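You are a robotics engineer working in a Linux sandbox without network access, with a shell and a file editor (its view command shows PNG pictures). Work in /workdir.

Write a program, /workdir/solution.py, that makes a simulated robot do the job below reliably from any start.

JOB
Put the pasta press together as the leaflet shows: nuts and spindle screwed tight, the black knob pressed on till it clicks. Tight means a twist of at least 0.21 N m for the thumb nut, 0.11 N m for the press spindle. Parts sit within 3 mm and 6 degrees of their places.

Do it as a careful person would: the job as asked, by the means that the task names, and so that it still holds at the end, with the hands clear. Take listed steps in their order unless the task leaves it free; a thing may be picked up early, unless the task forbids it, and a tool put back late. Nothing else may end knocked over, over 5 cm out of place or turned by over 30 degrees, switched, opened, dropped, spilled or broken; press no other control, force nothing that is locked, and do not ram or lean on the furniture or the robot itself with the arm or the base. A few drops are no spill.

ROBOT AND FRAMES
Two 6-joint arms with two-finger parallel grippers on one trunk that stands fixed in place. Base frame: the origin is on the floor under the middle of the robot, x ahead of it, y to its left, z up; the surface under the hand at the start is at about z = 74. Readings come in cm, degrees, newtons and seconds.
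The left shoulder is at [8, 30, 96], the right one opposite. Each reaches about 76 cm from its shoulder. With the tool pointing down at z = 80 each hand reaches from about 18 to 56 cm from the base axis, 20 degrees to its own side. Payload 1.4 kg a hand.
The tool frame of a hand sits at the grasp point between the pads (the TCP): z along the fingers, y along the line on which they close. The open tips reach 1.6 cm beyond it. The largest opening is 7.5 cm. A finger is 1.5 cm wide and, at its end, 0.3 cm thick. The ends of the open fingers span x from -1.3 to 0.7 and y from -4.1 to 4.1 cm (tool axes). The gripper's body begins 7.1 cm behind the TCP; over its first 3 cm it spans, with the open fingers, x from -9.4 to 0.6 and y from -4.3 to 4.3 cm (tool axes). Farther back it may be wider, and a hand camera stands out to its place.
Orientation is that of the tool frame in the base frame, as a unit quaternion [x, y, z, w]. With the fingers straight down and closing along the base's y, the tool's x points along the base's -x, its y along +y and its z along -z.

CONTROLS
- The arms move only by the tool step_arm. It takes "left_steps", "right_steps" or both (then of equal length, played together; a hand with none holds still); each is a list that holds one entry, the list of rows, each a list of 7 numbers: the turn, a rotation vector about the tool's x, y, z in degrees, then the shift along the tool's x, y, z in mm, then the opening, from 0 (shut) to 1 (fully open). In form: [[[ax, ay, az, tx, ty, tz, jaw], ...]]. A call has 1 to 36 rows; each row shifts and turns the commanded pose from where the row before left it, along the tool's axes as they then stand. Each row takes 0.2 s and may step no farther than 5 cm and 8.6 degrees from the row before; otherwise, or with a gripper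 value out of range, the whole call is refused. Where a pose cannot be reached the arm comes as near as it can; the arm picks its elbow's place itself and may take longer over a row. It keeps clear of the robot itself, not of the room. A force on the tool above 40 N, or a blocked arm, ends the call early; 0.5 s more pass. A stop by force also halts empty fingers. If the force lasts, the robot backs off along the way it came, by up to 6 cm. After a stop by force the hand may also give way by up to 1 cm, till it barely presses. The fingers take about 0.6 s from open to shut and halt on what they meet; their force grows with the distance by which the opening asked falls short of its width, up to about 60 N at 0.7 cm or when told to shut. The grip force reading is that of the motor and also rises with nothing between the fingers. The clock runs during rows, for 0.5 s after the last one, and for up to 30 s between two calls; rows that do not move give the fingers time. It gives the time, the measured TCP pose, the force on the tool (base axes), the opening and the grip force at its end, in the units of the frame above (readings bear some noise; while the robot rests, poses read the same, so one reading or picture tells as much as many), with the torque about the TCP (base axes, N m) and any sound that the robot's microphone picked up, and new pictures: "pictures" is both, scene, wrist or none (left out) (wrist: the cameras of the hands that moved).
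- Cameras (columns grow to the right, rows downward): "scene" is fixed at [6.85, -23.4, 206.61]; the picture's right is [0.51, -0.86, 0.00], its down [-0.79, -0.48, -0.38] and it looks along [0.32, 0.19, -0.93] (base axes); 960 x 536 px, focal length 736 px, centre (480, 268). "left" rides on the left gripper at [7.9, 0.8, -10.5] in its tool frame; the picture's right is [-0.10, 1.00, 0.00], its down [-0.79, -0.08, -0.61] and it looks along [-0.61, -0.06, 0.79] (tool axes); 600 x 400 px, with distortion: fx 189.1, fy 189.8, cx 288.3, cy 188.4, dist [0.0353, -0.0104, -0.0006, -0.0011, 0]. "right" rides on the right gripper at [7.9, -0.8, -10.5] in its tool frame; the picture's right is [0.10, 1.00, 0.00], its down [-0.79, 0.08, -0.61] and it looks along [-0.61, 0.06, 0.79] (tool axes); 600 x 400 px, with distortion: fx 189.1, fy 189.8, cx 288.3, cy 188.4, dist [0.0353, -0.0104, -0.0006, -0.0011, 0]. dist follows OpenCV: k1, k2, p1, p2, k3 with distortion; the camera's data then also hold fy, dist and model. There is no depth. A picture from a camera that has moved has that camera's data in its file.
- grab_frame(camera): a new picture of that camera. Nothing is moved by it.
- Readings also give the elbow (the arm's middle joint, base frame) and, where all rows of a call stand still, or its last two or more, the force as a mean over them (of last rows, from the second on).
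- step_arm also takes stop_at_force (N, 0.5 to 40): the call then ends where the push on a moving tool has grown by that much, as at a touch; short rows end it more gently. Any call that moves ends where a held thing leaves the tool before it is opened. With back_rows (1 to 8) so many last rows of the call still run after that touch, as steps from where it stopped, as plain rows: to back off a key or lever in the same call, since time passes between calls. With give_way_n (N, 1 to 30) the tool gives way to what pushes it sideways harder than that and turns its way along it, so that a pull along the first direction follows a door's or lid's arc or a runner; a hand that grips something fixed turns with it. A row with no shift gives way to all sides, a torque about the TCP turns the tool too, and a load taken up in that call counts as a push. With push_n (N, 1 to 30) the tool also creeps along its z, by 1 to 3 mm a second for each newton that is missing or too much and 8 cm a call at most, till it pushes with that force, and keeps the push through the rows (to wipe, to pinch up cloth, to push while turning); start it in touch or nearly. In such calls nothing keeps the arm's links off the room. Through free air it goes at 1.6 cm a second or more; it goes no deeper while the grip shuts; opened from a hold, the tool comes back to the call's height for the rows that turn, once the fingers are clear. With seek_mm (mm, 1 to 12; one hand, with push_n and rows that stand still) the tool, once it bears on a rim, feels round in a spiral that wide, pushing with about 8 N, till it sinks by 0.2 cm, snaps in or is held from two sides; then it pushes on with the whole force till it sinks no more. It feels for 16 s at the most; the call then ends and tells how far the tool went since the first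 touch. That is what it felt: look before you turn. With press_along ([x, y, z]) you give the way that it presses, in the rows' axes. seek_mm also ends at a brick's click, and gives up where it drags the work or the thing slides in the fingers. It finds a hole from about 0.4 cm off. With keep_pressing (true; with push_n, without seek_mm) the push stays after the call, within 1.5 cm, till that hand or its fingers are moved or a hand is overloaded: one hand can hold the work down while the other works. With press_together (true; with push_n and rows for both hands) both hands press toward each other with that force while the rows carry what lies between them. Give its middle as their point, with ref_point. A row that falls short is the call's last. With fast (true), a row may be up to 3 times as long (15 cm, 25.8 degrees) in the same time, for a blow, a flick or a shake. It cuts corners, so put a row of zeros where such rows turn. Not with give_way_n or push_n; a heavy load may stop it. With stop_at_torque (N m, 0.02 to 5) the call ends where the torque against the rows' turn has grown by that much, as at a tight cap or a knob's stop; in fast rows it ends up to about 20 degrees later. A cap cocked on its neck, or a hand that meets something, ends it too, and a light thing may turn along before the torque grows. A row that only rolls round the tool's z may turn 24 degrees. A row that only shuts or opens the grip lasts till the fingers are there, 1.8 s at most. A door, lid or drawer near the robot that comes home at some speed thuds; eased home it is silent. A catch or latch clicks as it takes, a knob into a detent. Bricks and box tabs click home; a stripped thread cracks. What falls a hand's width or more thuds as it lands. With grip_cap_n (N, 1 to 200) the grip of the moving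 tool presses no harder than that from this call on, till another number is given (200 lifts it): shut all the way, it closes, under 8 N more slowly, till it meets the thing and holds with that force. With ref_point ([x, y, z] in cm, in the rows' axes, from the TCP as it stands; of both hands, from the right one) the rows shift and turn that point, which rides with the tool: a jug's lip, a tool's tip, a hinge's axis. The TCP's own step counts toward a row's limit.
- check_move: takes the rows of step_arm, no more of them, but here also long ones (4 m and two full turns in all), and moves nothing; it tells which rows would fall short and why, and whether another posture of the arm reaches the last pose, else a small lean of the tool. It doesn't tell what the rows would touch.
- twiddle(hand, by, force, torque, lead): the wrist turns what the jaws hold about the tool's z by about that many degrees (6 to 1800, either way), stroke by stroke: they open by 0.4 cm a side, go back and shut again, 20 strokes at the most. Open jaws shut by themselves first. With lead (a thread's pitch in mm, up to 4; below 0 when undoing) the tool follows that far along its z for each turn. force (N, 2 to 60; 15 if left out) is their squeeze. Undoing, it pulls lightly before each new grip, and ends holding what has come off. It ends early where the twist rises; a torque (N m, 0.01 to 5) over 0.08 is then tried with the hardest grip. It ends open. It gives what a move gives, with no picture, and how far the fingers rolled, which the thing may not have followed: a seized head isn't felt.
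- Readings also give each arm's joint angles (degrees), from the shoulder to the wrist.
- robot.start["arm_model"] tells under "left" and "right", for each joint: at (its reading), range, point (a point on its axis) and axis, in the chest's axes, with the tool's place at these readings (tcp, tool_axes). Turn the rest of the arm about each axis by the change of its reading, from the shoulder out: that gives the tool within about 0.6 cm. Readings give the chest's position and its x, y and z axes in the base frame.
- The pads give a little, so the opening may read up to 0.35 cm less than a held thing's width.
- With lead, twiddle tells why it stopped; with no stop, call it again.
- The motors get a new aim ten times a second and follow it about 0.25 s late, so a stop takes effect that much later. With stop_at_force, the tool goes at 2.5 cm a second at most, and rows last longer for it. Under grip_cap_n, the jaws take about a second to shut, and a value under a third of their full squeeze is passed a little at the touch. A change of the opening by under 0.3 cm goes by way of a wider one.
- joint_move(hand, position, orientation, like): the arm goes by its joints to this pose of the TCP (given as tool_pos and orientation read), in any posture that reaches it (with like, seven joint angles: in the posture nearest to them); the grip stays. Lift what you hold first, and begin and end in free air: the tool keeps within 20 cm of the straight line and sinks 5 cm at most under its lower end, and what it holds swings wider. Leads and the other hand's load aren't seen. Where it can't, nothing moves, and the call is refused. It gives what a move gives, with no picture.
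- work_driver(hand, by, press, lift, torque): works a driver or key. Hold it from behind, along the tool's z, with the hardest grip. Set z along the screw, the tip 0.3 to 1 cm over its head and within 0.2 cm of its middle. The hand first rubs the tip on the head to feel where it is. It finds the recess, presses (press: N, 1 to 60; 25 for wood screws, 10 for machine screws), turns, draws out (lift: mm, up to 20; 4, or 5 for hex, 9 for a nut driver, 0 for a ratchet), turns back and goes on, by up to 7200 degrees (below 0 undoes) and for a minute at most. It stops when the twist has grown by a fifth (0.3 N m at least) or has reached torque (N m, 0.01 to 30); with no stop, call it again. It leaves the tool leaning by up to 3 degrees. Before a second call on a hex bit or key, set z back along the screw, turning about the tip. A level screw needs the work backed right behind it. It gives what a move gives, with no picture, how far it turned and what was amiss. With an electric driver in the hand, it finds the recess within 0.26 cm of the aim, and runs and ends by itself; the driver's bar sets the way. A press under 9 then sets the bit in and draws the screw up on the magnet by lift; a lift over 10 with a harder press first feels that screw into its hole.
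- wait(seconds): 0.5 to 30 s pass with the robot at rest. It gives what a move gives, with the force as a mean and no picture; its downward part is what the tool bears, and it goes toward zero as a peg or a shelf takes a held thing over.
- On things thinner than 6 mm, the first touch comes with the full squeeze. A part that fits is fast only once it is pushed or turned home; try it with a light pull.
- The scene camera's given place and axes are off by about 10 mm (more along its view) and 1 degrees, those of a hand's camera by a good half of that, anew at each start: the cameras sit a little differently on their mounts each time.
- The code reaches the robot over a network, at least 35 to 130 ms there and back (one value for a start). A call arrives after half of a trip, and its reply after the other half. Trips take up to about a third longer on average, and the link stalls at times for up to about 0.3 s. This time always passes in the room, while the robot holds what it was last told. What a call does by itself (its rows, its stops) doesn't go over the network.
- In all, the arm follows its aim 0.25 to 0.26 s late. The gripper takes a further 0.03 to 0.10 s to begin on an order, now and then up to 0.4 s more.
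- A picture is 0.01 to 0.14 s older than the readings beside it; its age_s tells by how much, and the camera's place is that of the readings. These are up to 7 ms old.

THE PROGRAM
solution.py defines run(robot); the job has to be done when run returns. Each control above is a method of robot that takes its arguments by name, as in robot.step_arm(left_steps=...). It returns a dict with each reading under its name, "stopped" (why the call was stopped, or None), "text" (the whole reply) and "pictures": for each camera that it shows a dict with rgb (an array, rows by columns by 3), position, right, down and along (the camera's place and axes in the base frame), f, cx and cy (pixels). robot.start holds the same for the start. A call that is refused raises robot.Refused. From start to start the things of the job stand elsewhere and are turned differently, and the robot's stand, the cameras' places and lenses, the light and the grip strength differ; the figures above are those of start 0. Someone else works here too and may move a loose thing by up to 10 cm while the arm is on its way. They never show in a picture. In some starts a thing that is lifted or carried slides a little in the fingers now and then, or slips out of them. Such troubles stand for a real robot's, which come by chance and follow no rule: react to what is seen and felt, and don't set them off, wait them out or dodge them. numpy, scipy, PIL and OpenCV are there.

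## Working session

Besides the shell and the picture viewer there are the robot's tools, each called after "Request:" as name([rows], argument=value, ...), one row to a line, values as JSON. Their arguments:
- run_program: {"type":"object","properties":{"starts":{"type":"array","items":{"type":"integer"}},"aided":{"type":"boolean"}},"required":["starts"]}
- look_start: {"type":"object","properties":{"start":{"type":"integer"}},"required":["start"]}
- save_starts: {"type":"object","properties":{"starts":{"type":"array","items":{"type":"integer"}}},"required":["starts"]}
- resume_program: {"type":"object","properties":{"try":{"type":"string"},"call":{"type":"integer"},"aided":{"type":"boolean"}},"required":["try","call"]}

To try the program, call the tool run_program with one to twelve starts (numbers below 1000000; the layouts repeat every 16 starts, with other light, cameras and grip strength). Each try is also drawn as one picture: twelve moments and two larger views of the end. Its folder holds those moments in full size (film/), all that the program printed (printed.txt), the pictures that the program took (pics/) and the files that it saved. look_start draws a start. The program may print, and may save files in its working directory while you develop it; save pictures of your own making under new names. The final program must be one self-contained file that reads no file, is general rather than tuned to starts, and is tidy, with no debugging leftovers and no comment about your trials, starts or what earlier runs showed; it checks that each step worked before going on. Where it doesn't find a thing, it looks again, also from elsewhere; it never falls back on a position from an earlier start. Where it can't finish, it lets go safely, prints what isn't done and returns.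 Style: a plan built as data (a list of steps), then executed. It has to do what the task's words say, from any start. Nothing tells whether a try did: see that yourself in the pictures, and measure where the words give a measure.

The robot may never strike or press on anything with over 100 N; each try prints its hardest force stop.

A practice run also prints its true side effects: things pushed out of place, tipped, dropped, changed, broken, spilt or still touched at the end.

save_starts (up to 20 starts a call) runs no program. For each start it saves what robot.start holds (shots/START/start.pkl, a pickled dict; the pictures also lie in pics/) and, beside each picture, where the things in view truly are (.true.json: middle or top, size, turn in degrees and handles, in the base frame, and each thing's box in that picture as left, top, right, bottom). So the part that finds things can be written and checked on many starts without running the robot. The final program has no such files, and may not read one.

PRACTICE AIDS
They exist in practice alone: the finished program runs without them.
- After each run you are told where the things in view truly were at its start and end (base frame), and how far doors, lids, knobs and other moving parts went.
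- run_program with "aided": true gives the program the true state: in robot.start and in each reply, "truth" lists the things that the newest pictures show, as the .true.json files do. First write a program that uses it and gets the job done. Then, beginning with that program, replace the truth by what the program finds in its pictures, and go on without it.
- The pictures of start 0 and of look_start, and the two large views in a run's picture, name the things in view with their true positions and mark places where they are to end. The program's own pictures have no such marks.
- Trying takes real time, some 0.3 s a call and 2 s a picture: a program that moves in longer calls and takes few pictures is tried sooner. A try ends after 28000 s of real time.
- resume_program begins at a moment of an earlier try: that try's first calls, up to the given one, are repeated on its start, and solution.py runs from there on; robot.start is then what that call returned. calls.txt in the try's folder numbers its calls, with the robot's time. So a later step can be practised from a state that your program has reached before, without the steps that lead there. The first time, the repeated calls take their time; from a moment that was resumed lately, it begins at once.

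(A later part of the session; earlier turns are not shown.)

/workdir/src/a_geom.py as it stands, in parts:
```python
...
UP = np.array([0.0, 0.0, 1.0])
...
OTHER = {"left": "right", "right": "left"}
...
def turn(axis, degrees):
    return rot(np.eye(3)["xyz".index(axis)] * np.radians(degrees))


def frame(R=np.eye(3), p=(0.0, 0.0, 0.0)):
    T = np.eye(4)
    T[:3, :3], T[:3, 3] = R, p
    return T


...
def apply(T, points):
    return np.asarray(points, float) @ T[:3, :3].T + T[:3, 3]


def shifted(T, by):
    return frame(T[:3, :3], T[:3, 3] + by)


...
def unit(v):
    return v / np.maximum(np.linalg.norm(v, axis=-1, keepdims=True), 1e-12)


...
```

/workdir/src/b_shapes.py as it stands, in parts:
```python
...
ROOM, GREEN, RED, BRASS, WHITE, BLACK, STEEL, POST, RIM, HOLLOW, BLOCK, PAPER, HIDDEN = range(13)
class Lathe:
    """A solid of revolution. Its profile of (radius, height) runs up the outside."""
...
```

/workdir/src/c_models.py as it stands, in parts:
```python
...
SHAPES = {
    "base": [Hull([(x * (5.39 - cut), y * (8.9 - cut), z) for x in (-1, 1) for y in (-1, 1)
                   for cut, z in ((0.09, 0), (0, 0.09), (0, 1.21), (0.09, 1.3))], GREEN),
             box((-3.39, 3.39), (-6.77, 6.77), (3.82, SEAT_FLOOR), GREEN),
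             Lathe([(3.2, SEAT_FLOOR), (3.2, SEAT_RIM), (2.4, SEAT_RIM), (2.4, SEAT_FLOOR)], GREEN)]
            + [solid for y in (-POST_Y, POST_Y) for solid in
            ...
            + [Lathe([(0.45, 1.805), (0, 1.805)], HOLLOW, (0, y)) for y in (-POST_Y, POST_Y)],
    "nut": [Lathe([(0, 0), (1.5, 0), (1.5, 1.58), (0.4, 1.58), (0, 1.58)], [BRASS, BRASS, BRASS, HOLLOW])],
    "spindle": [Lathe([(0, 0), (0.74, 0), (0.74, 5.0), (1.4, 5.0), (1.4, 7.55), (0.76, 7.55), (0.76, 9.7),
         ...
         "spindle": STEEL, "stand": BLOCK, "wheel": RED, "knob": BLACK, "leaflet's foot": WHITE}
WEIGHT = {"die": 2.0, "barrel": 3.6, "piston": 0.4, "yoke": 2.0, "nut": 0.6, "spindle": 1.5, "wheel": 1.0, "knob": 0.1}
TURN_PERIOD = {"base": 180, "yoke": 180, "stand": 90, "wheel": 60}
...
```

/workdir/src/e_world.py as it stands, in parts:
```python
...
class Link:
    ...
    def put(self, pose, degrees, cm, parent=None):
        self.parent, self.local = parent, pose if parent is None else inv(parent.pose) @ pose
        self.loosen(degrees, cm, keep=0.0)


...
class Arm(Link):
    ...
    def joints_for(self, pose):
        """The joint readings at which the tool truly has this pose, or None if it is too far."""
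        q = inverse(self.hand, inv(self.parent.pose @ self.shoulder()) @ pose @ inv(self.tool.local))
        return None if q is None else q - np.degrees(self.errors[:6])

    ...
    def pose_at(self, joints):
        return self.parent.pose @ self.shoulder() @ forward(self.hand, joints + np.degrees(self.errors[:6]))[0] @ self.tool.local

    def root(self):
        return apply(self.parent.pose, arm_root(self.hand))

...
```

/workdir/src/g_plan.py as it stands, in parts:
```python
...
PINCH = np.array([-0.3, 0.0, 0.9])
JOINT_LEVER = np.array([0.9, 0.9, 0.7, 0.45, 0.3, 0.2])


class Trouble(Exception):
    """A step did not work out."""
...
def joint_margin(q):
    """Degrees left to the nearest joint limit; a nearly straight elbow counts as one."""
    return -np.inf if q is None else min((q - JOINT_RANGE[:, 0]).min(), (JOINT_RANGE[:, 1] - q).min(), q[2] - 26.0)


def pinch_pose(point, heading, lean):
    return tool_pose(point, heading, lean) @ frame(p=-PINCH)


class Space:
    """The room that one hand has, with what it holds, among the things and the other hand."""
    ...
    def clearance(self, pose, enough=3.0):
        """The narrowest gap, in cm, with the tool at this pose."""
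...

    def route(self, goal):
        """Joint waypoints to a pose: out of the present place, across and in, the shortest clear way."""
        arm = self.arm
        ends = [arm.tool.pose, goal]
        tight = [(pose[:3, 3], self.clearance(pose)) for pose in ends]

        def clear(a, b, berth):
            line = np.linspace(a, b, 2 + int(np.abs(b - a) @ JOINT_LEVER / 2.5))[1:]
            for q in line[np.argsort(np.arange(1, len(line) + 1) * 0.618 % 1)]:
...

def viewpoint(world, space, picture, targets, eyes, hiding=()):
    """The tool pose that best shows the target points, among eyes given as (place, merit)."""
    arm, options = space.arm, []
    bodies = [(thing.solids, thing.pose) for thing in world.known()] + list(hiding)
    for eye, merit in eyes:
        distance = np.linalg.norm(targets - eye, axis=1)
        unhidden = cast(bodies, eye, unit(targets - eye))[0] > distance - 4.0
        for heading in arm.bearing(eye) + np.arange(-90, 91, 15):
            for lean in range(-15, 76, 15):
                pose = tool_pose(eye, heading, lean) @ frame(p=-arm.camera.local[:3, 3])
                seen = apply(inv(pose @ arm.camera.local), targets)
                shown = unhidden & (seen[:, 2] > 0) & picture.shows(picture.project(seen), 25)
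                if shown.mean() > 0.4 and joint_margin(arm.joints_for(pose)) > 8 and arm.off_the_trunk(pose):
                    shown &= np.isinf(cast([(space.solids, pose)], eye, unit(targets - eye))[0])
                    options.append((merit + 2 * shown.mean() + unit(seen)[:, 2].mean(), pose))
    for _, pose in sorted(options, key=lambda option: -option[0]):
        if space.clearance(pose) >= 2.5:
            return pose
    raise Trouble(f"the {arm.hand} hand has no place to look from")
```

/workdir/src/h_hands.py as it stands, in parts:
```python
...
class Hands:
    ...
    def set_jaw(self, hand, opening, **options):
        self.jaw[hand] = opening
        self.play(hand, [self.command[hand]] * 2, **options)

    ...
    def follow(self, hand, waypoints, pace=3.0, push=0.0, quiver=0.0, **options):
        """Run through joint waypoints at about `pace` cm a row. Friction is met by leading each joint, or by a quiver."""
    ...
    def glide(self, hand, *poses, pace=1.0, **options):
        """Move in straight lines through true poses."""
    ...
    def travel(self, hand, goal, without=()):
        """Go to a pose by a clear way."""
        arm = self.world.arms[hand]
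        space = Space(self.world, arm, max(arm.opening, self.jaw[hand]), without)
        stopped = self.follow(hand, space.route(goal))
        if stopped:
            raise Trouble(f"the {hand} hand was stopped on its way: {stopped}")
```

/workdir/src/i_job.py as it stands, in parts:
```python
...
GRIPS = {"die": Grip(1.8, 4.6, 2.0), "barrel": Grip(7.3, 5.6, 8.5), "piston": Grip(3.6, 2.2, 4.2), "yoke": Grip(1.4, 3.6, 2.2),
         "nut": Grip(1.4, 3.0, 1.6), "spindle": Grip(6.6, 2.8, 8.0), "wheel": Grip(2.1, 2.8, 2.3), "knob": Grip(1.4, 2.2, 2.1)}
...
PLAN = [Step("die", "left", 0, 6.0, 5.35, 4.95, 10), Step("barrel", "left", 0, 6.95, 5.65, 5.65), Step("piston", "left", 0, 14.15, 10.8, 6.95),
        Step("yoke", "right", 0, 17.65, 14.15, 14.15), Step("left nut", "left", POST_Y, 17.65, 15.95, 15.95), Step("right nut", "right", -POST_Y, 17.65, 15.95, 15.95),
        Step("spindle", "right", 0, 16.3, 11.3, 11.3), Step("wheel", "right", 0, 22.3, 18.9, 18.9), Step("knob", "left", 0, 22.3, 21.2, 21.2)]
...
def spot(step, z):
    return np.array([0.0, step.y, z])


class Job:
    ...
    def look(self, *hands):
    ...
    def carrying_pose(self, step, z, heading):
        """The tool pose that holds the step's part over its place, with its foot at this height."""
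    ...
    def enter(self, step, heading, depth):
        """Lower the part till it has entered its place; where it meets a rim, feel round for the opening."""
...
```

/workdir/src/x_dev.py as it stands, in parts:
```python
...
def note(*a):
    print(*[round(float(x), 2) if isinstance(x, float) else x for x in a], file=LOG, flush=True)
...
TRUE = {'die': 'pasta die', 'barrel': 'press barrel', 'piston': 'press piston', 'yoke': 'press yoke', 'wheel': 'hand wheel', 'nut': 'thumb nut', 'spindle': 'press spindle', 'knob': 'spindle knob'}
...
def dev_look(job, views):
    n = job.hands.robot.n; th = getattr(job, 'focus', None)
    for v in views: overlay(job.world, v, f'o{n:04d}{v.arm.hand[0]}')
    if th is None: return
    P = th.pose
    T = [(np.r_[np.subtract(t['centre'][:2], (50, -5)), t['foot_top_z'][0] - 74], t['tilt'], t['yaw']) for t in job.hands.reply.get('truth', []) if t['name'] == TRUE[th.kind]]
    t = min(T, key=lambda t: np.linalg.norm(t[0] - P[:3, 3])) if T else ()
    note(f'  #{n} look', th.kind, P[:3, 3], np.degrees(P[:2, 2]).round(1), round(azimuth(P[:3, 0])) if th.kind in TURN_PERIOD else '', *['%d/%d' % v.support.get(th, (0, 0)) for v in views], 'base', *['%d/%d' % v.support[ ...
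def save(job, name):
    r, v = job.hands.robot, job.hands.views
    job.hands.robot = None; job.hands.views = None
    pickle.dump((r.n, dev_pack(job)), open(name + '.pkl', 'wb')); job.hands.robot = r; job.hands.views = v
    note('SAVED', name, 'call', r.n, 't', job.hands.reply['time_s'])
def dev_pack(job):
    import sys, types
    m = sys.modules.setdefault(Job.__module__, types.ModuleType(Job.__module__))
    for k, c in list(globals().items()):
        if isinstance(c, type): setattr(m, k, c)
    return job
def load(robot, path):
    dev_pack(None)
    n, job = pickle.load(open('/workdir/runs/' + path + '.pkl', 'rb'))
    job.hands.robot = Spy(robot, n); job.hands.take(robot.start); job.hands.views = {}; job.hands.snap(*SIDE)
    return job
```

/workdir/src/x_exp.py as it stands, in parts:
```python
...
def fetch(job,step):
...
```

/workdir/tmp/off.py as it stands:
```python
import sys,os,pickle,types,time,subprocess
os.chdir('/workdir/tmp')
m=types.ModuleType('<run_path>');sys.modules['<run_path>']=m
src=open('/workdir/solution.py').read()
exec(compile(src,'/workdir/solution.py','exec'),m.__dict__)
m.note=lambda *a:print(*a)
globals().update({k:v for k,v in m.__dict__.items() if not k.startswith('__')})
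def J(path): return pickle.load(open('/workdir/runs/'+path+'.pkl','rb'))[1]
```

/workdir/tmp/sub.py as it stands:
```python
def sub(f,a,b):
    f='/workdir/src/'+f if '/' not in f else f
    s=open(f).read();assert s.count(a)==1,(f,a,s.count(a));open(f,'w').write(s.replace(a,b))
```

View /workdir/tmp/a.png

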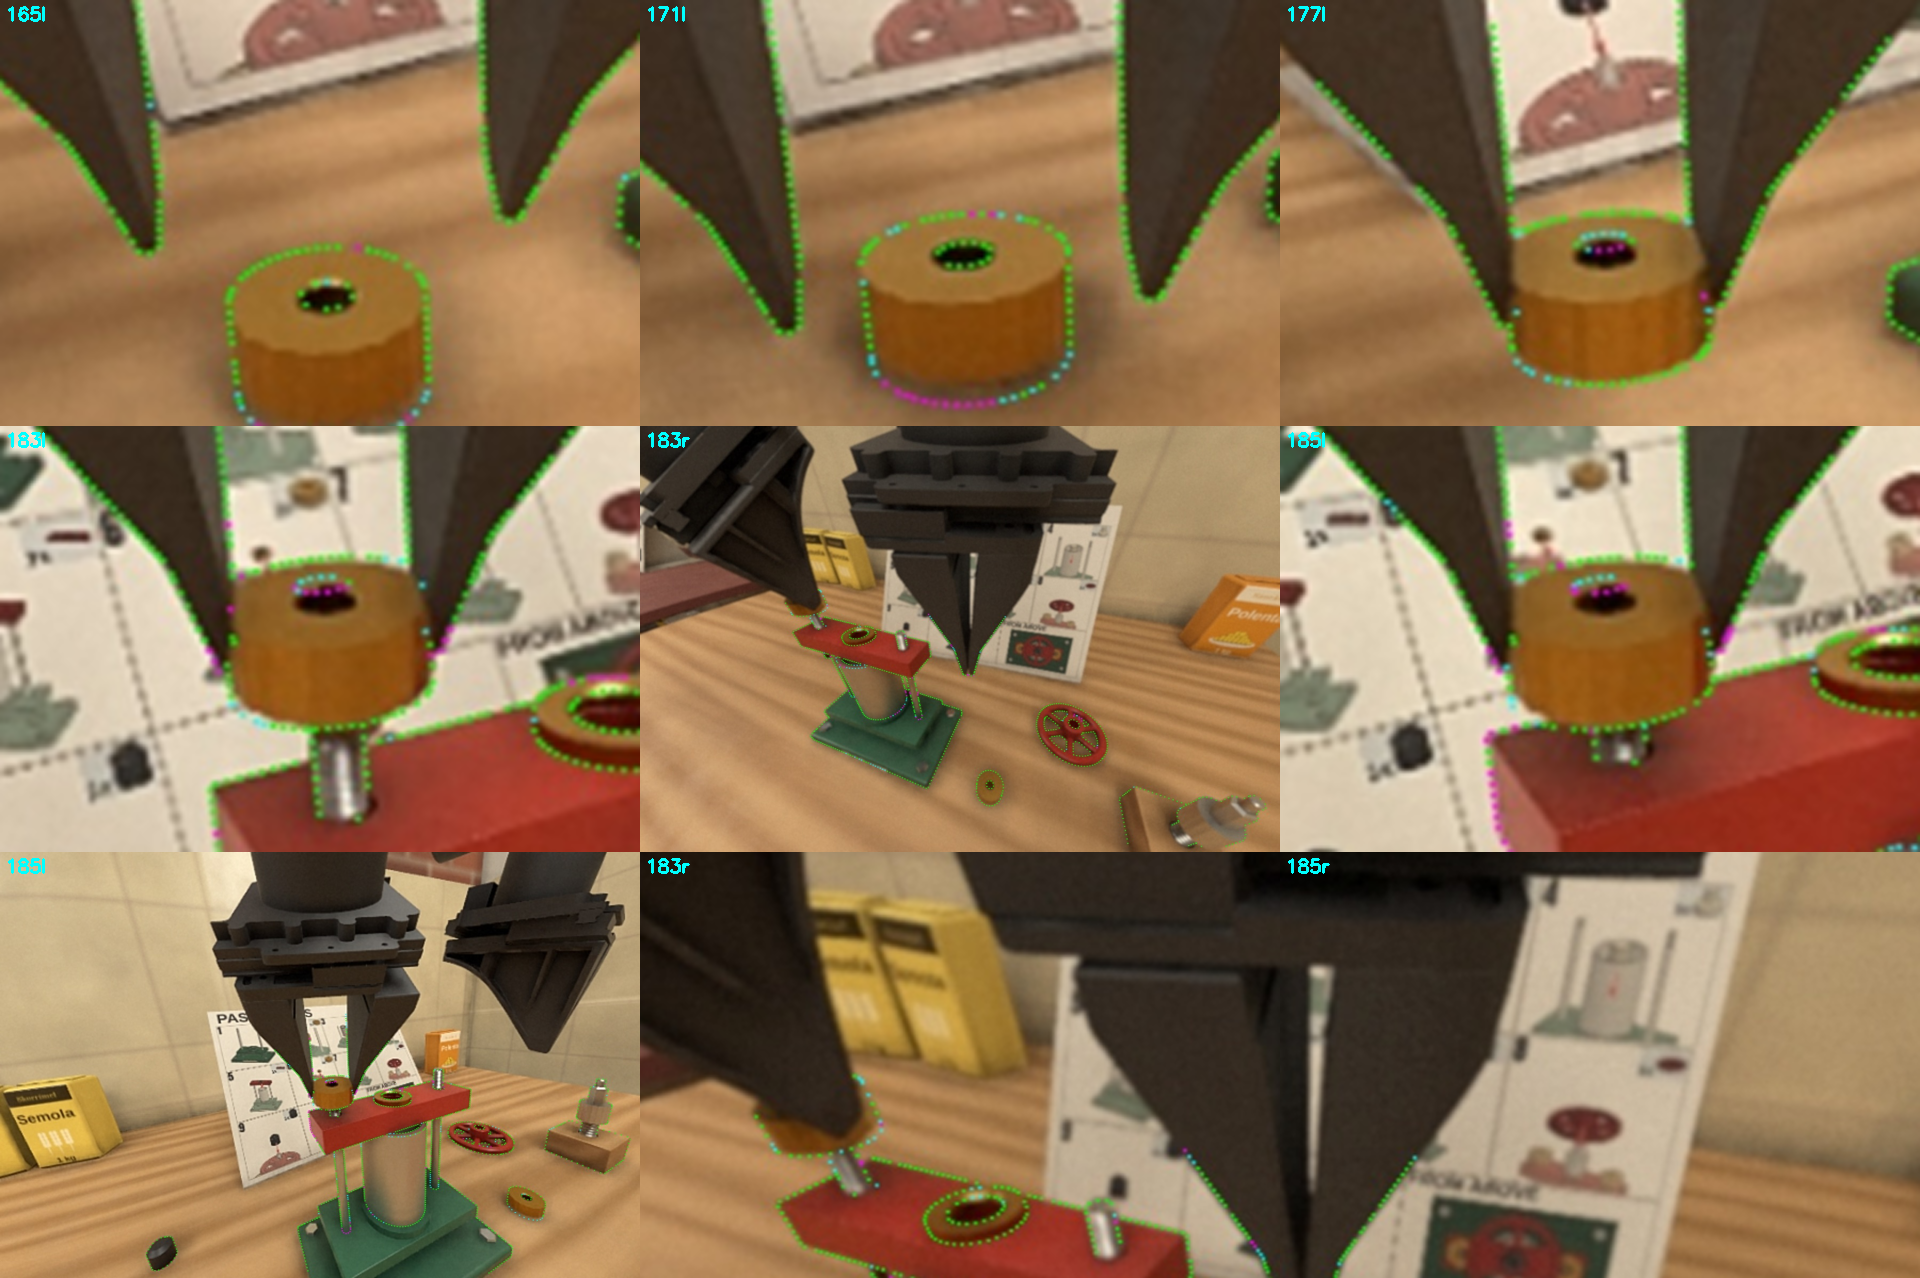

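```bash
cd /workdir && sed -n '/== left nut/,$p' runs/016_start0/log.txt | cut -c1-150; cat > tmp/t9.py <<'E'
from off import *
job=J('016_start0/failed');w=job.world;arm=w.arms['left'];step=PLAN[4]
sp=Space(w,arm,2.8)
P=arm.tool.pose;print(P[:3,3],arm.joints,sp.clearance(P))
for up in (0,3,6,10,14):
    print(up,[(round(float(sp.clearance(Q)),1),round(float(joint_margin(arm.joints_for(Q))),0)) for b in (0,2,4,9) for Q in [shifted(P,up*UP+b*unit(P[:3,0]*[1,1,0]))]])
G=job.carrying_pose(step,19.15,-34.5);print(sp.clearance(G),arm.joints_for(G))
E
export OMP_NUM_THREADS=1; python tmp/t9.py
```

```text
== left nut
  lean 15 [inf  0.] [inf  0.]
  lean 20 [inf  0.] [inf  0.]
  lean 25 [inf  0.] [inf  0.]
  lean 30 [inf  0.] [  1.53 -19.51   0.43  20.6 ]
  lean 35 [  2.28 -55.04   0.5    7.8 ] [  1.35 -14.51   0.44  32.78]
  lean 40 [  1.88 -60.04   0.26  21.03] [ 1.31 -9.51  0.44 41.4 ]
  lean 45 [  1.86 -75.04   0.46  14.13] [  1.2  -34.51   0.38  57.03]
  lean 50 [  1.66 -80.04   0.61  15.62] [  1.28 -29.51   0.34  64.88]
  lean 55 [  1.74 -80.04   0.34  25.  ] [  1.2  -29.51   0.38  71.04]
grip 45 -75.04 -34.51
trouble the left hand has no clear way
  #169 look nut [9.52 4.49 0.  ] [0. 0.]  0/0 0/0 base 137/160 154/190 true [9.5 4.5 0. ] 0 -76.0
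  lean 15 [inf  0.] [inf  0.]
  lean 20 [inf  0.] [inf  0.]
  lean 25 [inf  0.] [inf  0.]
  lean 30 [inf  0.] [  1.56 -14.5    0.46  18.49]
  lean 35 [  2.81 -50.06   0.25   6.93] [  1.39 -39.5    0.34  36.25]
  lean 40 [  1.91 -55.06   0.23  21.69] [  1.26 -34.5    0.37  47.34]
  lean 45 [  1.89 -70.06   0.31  18.45] [  1.26 -34.5    0.35  56.6 ]
  lean 50 [  1.87 -80.06   0.72  10.65] [  1.23 -29.5    0.37  64.55]
  lean 55 [  1.81 -80.06   0.34  21.45] [  1.28 -29.5    0.33  71.35]
  #172 look nut [9.55 4.53 0.  ] [0. 0.]  64/79 base 248/268 true [9.5 4.5 0. ] 0 -76.0
  #174 look nut [9.56 4.55 0.  ] [0. 0.]  52/75 base 212/252 true [9.5 4.5 0. ] 0 -76.0
  #176 look nut [9.56 4.55 0.  ] [0. 0.]  34/78 base 240/282 true [9.5 4.5 0. ] 0 -76.0
    settle miss [ 0.49 -0.7   4.08] [ 0.07 -0.2   0.01]
  #178 look nut [9.56 4.55 0.  ] [0. 0.]  30/73 base 241/282 true [9.5 4.5 0. ] 0 -76.0
    settle miss [-0.24  0.95 -1.62] [-0.15 -0.01  0.07]
  #180 look nut [9.56 4.55 0.  ] [0. 0.]  26/75 base 214/266 true [9.5 4.5 0. ] 0 -76.0
    settle miss [ 0.71 -0.59  1.63] [-0.38 -0.16  0.01]
pick error [-0.36 -0.19  0.04 -1.78  0.12 -0.69]
opening 2.69 60.6
WEIGHT nut [0.77 0.74 0.9 ]
  #187 look nut [9.4  4.58 2.45] [ 0.7 -0.1]  13/61 base 267/295 true [9.3 4.6 2.4] 1 -77.0
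observer [-17.68 -12.48  27.65] [ -7.16 -12.31  19.12] [ 0.26 -0.02 -0.97]
FAILED the left hand has no clear way
SAVED failed call 188 t 455.2
[8.99 5.24 4.36] [ 27.5  66.   51.7  26.3  74.6 -27.8] 0.8864977014069
0 [(0.9, 26.0), (0.6, 36.0), (0.6, 45.0), (0.6, 62.0)]
3 [(0.6, 23.0), (0.6, 34.0), (0.6, 43.0), (1.1, 60.0)]
6 [(0.6, 18.0), (0.6, 31.0), (0.7, 40.0), (2.1, 58.0)]
10 [(1.9, 8.0), (1.6, 23.0), (2.1, 34.0), (3.0, 53.0)]
14 [(3.0, -inf), (3.0, 11.0), (3.0, 25.0), (3.0, 46.0)]
1.2918140583730167 [35.29 31.64 75.19 33.43 92.48 -5.59]
```

```bash
cd /workdir/tmp && python - <<'E'
from sub import sub
s=open('../src/g_plan.py').read()
a=s.index('    def route(');b=s.index('def viewpoint(')
s=s[:a]+'''    def escape(self, pose):
        """Poses that lead from a tight place upward into the open, always towards more room."""
        way = [pose]
        while len(way) < 9 and self.clearance(way[-1]) < 2.3:
            steps = [shifted(way[-1], step) for step in ESCAPES]
            steps = [step for step in steps if joint_margin(self.arm.joints_for(step)) > 1]
            room = [self.clearance(step) + 0.3 * (step[2, 3] - way[-1][2, 3]) for step in steps]
            if max(room, default=-np.inf) < self.clearance(way[-1]):
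                break
            way.append(steps[np.argmax(room)])
        return way

    def route(self, goal):
        """Stretches of joint waypoints to a pose, each with its pace: out of the present place, across and in."""
        arm = self.arm
        out, into = self.escape(arm.tool.pose), self.escape(goal)
        tight = [(pose[:3, 3], self.clearance(pose)) for pose in (out[-1], into[-1])]

        def clear(way, berth):
            for a, b in zip(way, way[1:]):
                line = np.linspace(a, b, 2 + int(np.abs(b - a) @ JOINT_LEVER / (berth + 0.5)))[1:]
                for q in line[np.argsort(np.arange(1, len(line) + 1) * 0.618 % 1)]:
                    pose = arm.pose_at(q)
                    need = min([berth] + [gap - 0.3 + 0.08 * berth * np.linalg.norm(pose[:3, 3] - p) for p, gap in tight])
                    if self.clearance(pose, need) < need:
                        return False
            return True

        def legs(pose):
            home, back, front = unit(np.array([arm.root() - pose[:3, 3], pose[:3, 0], -arm.parent.pose[:3, 0]]) * [1, 1, 0])
            for up in (0, 3, 6, 10, 14, 19):
                for aside in (0, 4 * home, 9 * home, 15 * home, 4 * back, 9 * back, 8 * front):
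                    way = [arm.joints_for(shifted(pose, part * (up * UP + aside))) for part in (0, 0.25, 0.5, 0.75, 1)]
                    if way[0] is not None and min(map(joint_margin, way)) >= min(1, joint_margin(way[0])):
                        yield way

        exits, entries = list(legs(out[-1])) or [[arm.joints]], list(legs(into[-1]))
        pairs = sorted(((i, j) for i in range(len(exits)) for j in range(len(entries))), key=lambda pair: np.linalg.norm(
            np.diff(exits[pair[0]] + entries[pair[1]][::-1], axis=0) * JOINT_LEVER, axis=1).sum())
        for berth in (2.5, 1.4, 0.7):
            open_exit, open_entry = (cache(lambda k, ways=ways: clear(ways[k], berth)) for ways in (exits, entries))
            for i, j in pairs:
                if open_exit(i) and open_entry(j) and clear([exits[i][-1], entries[j][-1]], berth):
                    return [([arm.joints_for(pose) for pose in out[1:]], 0.8), (exits[i] + entries[j][::-1], berth + 0.3),
                            ([arm.joints_for(pose) for pose in into[-2::-1]], 0.8)]
        raise Trouble(f"the {arm.hand} hand has no clear way")


'''+s[b:]
s=s.replace('0.3, 0.2])\n','0.3, 0.2])\nESCAPES = [UP] + [turn("z", yaw) @ [0.85, 0.0, 0.5] for yaw in range(0, 360, 45)]\n',1)
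open('../src/g_plan.py','w').write(s)
sub('h_hands.py','''        stopped = self.follow(hand, space.route(goal))
        if stopped:
            raise''','''        for waypoints, pace in space.route(goal):
            if waypoints and (stopped := self.follow(hand, waypoints, pace)):
                raise''')
sub('c_models.py','''[Lathe([(0, 0), (1.5, 0), (1.5, 1.58), (0.4, 1.58), (0, 1.58)], [BRASS, BRASS, BRASS, HOLLOW])]''','''[Lathe([(0, 0), (0.9, 0), (0.9, 0.3), (1.48, 0.3), (1.48, 1.6), (0.42, 1.6), (0, 1.6)], [BRASS] * 5 + [HOLLOW])]''')
sub('c_models.py','"die": 2.0, "barrel": 3.6, "piston": 0.4, "yoke": 2.0, "nut": 0.6','"die": 2.1, "barrel": 3.7, "piston": 0.4, "yoke": 2.3, "nut": 0.7')
sub('x_dev.py',"    if th is None: return\n","""    if KEEP: dev_pack(None);pickle.dump((job.world,{v.arm.hand:job.hands.reply['pictures'][v.arm.hand] for v in views},job.hands.reply.get('truth')),open(f'v{n:04d}.pkl','wb'))
    if th is None: return
""")
sub('x_dev.py',"LOG = ","KEEP = True\nLOG = ")
E
cd ..; cat >> src/x_exp.py <<'E'
def truth_of(job,th):
    T=[t for t in job.hands.reply.get('truth',[]) if t['name']==TRUE[th.kind]]
    return min([(np.linalg.norm(np.subtract(t['centre'],(50,-5,74))-th.pose[:3,3]),np.subtract(t['centre'],(50,-5,74)),t['tilt'],t['yaw']) for t in T],key=lambda t:t[0],default=[0])[1:]
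def span(job,step,z):
    w=job.world;th=w.things[step.part];arm=w.arms[step.hand];g=GRIPS[th.kind]
    sp=Space(w,arm,g.width+1.2,[th],[])
    for lean in range(25,61,5):
        ok=[hd for hd in range(-180,180,5) for P in [pinch_pose(spot(step,z+g.height),hd,lean)] if joint_margin(arm.joints_for(P))>6 and sp.clearance(P)>0.1]
        note('span',lean,ok[:1],ok[-1:],len(ok)*5)
def strokes(job,step,n,a,b,lean,torque):
    H=job.hands;w=job.world;th=w.things[step.part];h=step.hand;arm=w.arms[h];g=GRIPS[th.kind]
    hd=job.hs
    for k in range(n):
        z=th.pose[2,3]
        st=H.glide(h,*[job.carrying_pose(step,z,x) for x in np.linspace(hd,b,12)],pace=0.6,push=3,stop_at_torque=torque)
        job.look(OTHER[h],h);note('stroke',k,st,truth_of(job,th))
        if st: break
        H.glide(h,arm.tool.pose,push=WEIGHT[th.kind])
        H.set_jaw(h,g.width+1.2);th.put(frame(p=spot(step,th.pose[2,3])),0,(0.03,0.03,0.2))
        z=th.pose[2,3];H.glide(h,*[pinch_pose(spot(step,z+g.height),x,lean) for x in np.linspace(b,a,12)]);job.look(OTHER[h],h)
        H.glide(h,pinch_pose(apply(th.pose,g.height*UP),a,lean),pace=0.2)
        H.set_jaw(h,0);th.put(th.pose,1,0.1,arm.tool);hd=a
E
cat > src/x_run.py <<'E'
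def run(robot):
    job=load(robot,'016_start5/yoke_done')
    for th in job.world.things.values(): th.solids=SHAPES[th.kind]
    try:
        step=PLAN[4];span(job,step,16.5);span(job,PLAN[5],16.5);span(job,PLAN[6],15);span(job,PLAN[6],11.3)
        fetch(job,step);job.enter(step,job.hs,0.65);job.look('right','left')
        job.hands.glide('left',job.carrying_pose(step,16.2,job.hs),pace=0.2,quiver=0.4);job.look('right','left');note(job.hands.reply['left_contact_force'])
        save(job,'nut_on')
        strokes(job,step,8,10,-80,40,0.3)
    except Trouble as e: note('FAILED',e)
    save(job,'failed')
E
python build.py src/x_dev.py src/x_exp.py src/x_run.py
```

```text
(no output)
```

Request:
resume_program(try="016_start5", call=159, aided=true)

```text
start 5: the program ran to its end; ended at 567 s after 98 calls; force stops 0; side effects: pp nut0 is still touched; picture: runs/017_start5/film.png
truly, at the start (base frame, cm): pasta die middle [45.5, 8.4, 75.0], turned -99.0 degrees; press barrel middle [58.1, 26.1, 78.2], turned -92.0 degrees; press piston middle [48.3, 19.0, 76.1], turned -100.0 degrees; press yoke middle [37.1, -16.2, 75.1], turned -87.0 degrees; hand wheel middle [58.1, -29.9, 75.1], turned -92.0 degrees; thumb nut middle [53.9, 10.8, 74.8], turned -85.0 degrees; thumb nut middle [47.0, -20.7, 74.8], turned -72.0 degrees; press spindle middle [48.5, -38.0, 80.3], turned -90.0 degrees; spindle knob middle [59.6, 17.7, 75.0], turned -94.0 degrees; leaflet middle [76.9, -10.2, 87.3], turned -85.0 degrees
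truly, at the end (base frame, cm): press barrel middle [50.1, -5.1, 83.9], turned -87.0 degrees; press piston middle [50.1, -5.0, 83.1], turned -85.0 degrees; press yoke middle [50.0, -5.1, 89.3], turned -90.0 degrees; hand wheel middle [58.1, -29.9, 75.1], turned -92.0 degrees; thumb nut middle [50.0, 0.2, 91.3], turned -57.0 degrees; thumb nut middle [47.0, -20.7, 74.8], turned -72.0 degrees; spindle knob middle [59.6, 17.7, 75.0], turned -94.0 degrees; leaflet middle [76.9, -10.2, 87.3], turned -85.0 degrees
```

```bash
cd /workdir; grep -v '^  lean\|settle' runs/017_start5/log.txt | cut -c1-300
```

```text
span 25 [-75] [5] 85
span 30 [-90] [20] 115
span 35 [-95] [25] 125
span 40 [-100] [30] 135
span 45 [-100] [30] 135
span 50 [-100] [35] 140
span 55 [-105] [35] 145
span 60 [-105] [35] 145
span 25 [-50] [95] 150
span 30 [-50] [100] 155
span 35 [-50] [100] 155
span 40 [-50] [100] 155
span 45 [-50] [100] 155
span 50 [-50] [100] 155
span 55 [-50] [100] 155
span 60 [-50] [100] 155
span 25 [-15] [75] 95
span 30 [-25] [85] 115
span 35 [-30] [90] 125
span 40 [-35] [95] 135
span 45 [-40] [95] 140
span 50 [-40] [100] 145
span 55 [-40] [100] 145
span 60 [-40] [100] 145
span 25 [-35] [90] 130
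span 30 [-40] [95] 140
span 35 [-40] [100] 145
span 40 [-40] [100] 145
span 45 [-45] [100] 150
span 50 [-45] [100] 150
span 55 [-45] [105] 155
span 60 [-45] [105] 155
== left nut
grip 30 -21.81 -19.02
  #165 look nut [ 3.96 15.77  0.  ] [0. 0.]  63/68 base 249/296 true [ 3.9 15.8  0. ] 0 -85.0
  #167 look nut [ 3.96 15.79  0.  ] [0. 0.]  61/72 base 227/310 true [ 3.9 15.8  0. ] 0 -85.0
  #169 look nut [ 3.99 15.81  0.  ] [0. 0.]  69/70 base 218/317 true [ 3.9 15.8  0. ] 0 -85.0
  #171 look nut [ 4.01 15.83  0.  ] [0. 0.]  76/78 base 223/319 true [ 3.9 15.8  0. ] 0 -85.0
  #173 look nut [ 4.02 15.83  0.  ] [0. 0.]  69/73 base 222/319 true [ 3.9 15.8  0. ] 0 -85.0
pick error [-0.06 -0.12 -0.13 -0.47 -0.62 -0.78]
opening 2.7 53.3
WEIGHT nut [0.43 0.91 1.12]
  #179 look nut [ 3.83 15.78  2.73] [ 0.9 -0.1]  59/61 base 247/304 true [ 3.8 15.8  2.8] 1 -86.0
observer [ -6.47 -18.95  27.65] [  1.75 -14.4   19.79] [ 0.24  0.11 -0.97]
  #183 look nut [ 0.05  5.3  19.02] [0.7 0.2]  20/30 56/62 base 190/219 196/236 true [ 0.   5.2 19. ] 0 -84.0
  #187 look nut [ 0.05  5.28 18.09] [0.5 0. ]  24/26 55/61 base 195/218 202/245 true [ 0.   5.3 18. ] 1 -84.0
  #189 look nut [ 0.02  5.21 18.16] [-0.1  0.1]  23/26 54/62 base 187/215 218/251 true [ 0.   5.2 18.1] 1 -84.0
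SAVED leftnut_over call 189 t 438.9
  enter [ 0.01  5.26 16.86] [1.6, -0.1, 0.4]
  #191 look nut [-0.02  5.25 16.86] [ 0.1 -0. ]  27/28 57/60 base 175/204 224/261 true [ 0.   5.2 16.8] 1 -84.0
  #193 look nut [ 0.03  5.23 16.73] [0.  0.4]  23/25 56/60 base 174/201 229/262 true [ 0.   5.2 16.7] 0 -84.0
[0.0, 0.8, 0.4]
SAVED nut_on call 193 t 445.6
  #194 {'stop_at_torque': 0.3}  F [-3.9, 1.8, 0.8] M [-0.16, -0.12, 0.07] op 2.69
  #195 look nut [ 0.02  5.2  16.71] [0.4 0.1]  29/35 42/51 base 172/201 175/191 true [ 0.   5.2 16.7] 0 -146.0
stroke 0 None (array([ 0. ,  5.2, 17.5]), 0, -146.0)
  #199 look nut [ 0.02  5.24 16.72] [0. 0.]  16/20 39/71 base 176/205 225/262 true [ 0.   5.2 16.7] 0 -146.0
  #202 {'stop_at_torque': 0.3}  F [-2.6, -0.3, 1.5] M [0.15, -0.01, 0.08] op 2.68
  #203 look nut [ 0.01  5.23 16.66] [ 1.2 -0.1]  26/33 28/48 base 176/203 177/206 true [ 0.   5.2 16.7] 0 124.0
stroke 1 None (array([ 0. ,  5.2, 17.5]), 0, 124.0)
  #207 look nut [ 0.02  5.21 16.67] [0. 0.]  12/18 37/65 base 174/203 215/257 true [ 0.   5.2 16.7] 0 124.0
  #210 {'stop_at_torque': 0.3}  F [-4.1, 1.4, 1.4] M [0.0, -0.15, 0.02] op 2.68
  #211 look nut [ 0.    5.22 16.64] [ 1.1 -0.8]  28/35 41/49 base 178/205 195/206 true [ 0.   5.2 16.7] 0 33.0
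stroke 2 None (array([ 0. ,  5.2, 17.5]), 0, 33.0)
  #215 look nut [ 0.02  5.22 16.65] [0. 0.]  17/19 42/68 base 179/208 222/258 true [ 0.   5.2 16.7] 0 33.0
  #218 {'stop_at_torque': 0.3}  F [-3.3, 0.2, 2.2] M [-0.01, -0.14, 0.02] op 2.68
  #219 look nut [ 0.01  5.22 16.61] [ 0.9 -0.4]  31/38 37/52 base 177/209 186/209 true [ 0.   5.2 16.6] 0 -57.0
stroke 3 None (array([ 0. ,  5.2, 17.4]), 0, -57.0)
  #223 look nut [ 0.02  5.22 16.64] [0. 0.]  17/21 43/66 base 178/210 223/259 true [ 0.   5.2 16.6] 0 -57.0
  #226 {'stop_at_torque': 0.3}  F [-5.3, 0.9, 0.7] M [-0.05, -0.32, 0.03] op 2.68
  #227 look nut [ 0.01  5.24 16.58] [ 0.6 -0.6]  33/39 39/49 base 177/206 187/204 true [ 0.   5.2 16.6] 0 -147.0
stroke 4 None (array([ 0. ,  5.2, 17.4]), 0, -147.0)
  #231 look nut [ 0.02  5.2  16.59] [0. 0.]  20/23 36/64 base 181/207 223/260 true [ 0.   5.2 16.6] 0 -147.0
  #234 {'stop_at_torque': 0.3}  F [-3.5, 0.2, 1.1] M [-0.04, -0.2, 0.02] op 2.68
  #235 look nut [-0.    5.2  16.54] [ 1.1 -0.6]  31/36 39/51 base 175/204 184/203 true [ 0.   5.2 16.6] 0 123.0
stroke 5 None (array([ 0. ,  5.2, 17.4]), 0, 123.0)
  #239 look nut [ 0.03  5.22 16.57] [0. 0.]  21/22 39/71 base 183/206 228/263 true [ 0.   5.2 16.6] 0 123.0
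  #242 {'stop_at_torque': 0.3}  F [-2.2, 0.5, 0.2] M [-0.11, -0.12, 0.05] op 2.68
  #243 look nut [ 0.01  5.24 16.53] [ 0.6 -0.7]  33/35 37/48 base 178/206 184/202 true [ 0.   5.2 16.5] 0 33.0
stroke 6 None (array([ 0. ,  5.2, 17.3]), 0, 33.0)
  #247 look nut [ 0.01  5.24 16.53] [0. 0.]  19/21 40/67 base 181/207 225/262 true [ 0.   5.2 16.5] 0 33.0
  #250 {'stop_at_torque': 0.3}  F [-0.2, -0.4, 0.4] M [0.05, -0.09, 0.09] op 2.68
  #251 look nut [ 0.01  5.23 16.5 ] [ 1.1 -0.7]  30/36 47/57 base 184/209 183/201 true [ 0.   5.2 16.5] 0 -57.0
stroke 7 None (array([ 0. ,  5.2, 17.3]), 0, -57.0)
  #255 look nut [ 0.01  5.21 16.51] [0. 0.]  17/21 39/67 base 179/211 224/259 true [ 0.   5.2 16.5] 0 -57.0
SAVED failed call 257 t 567.4
```

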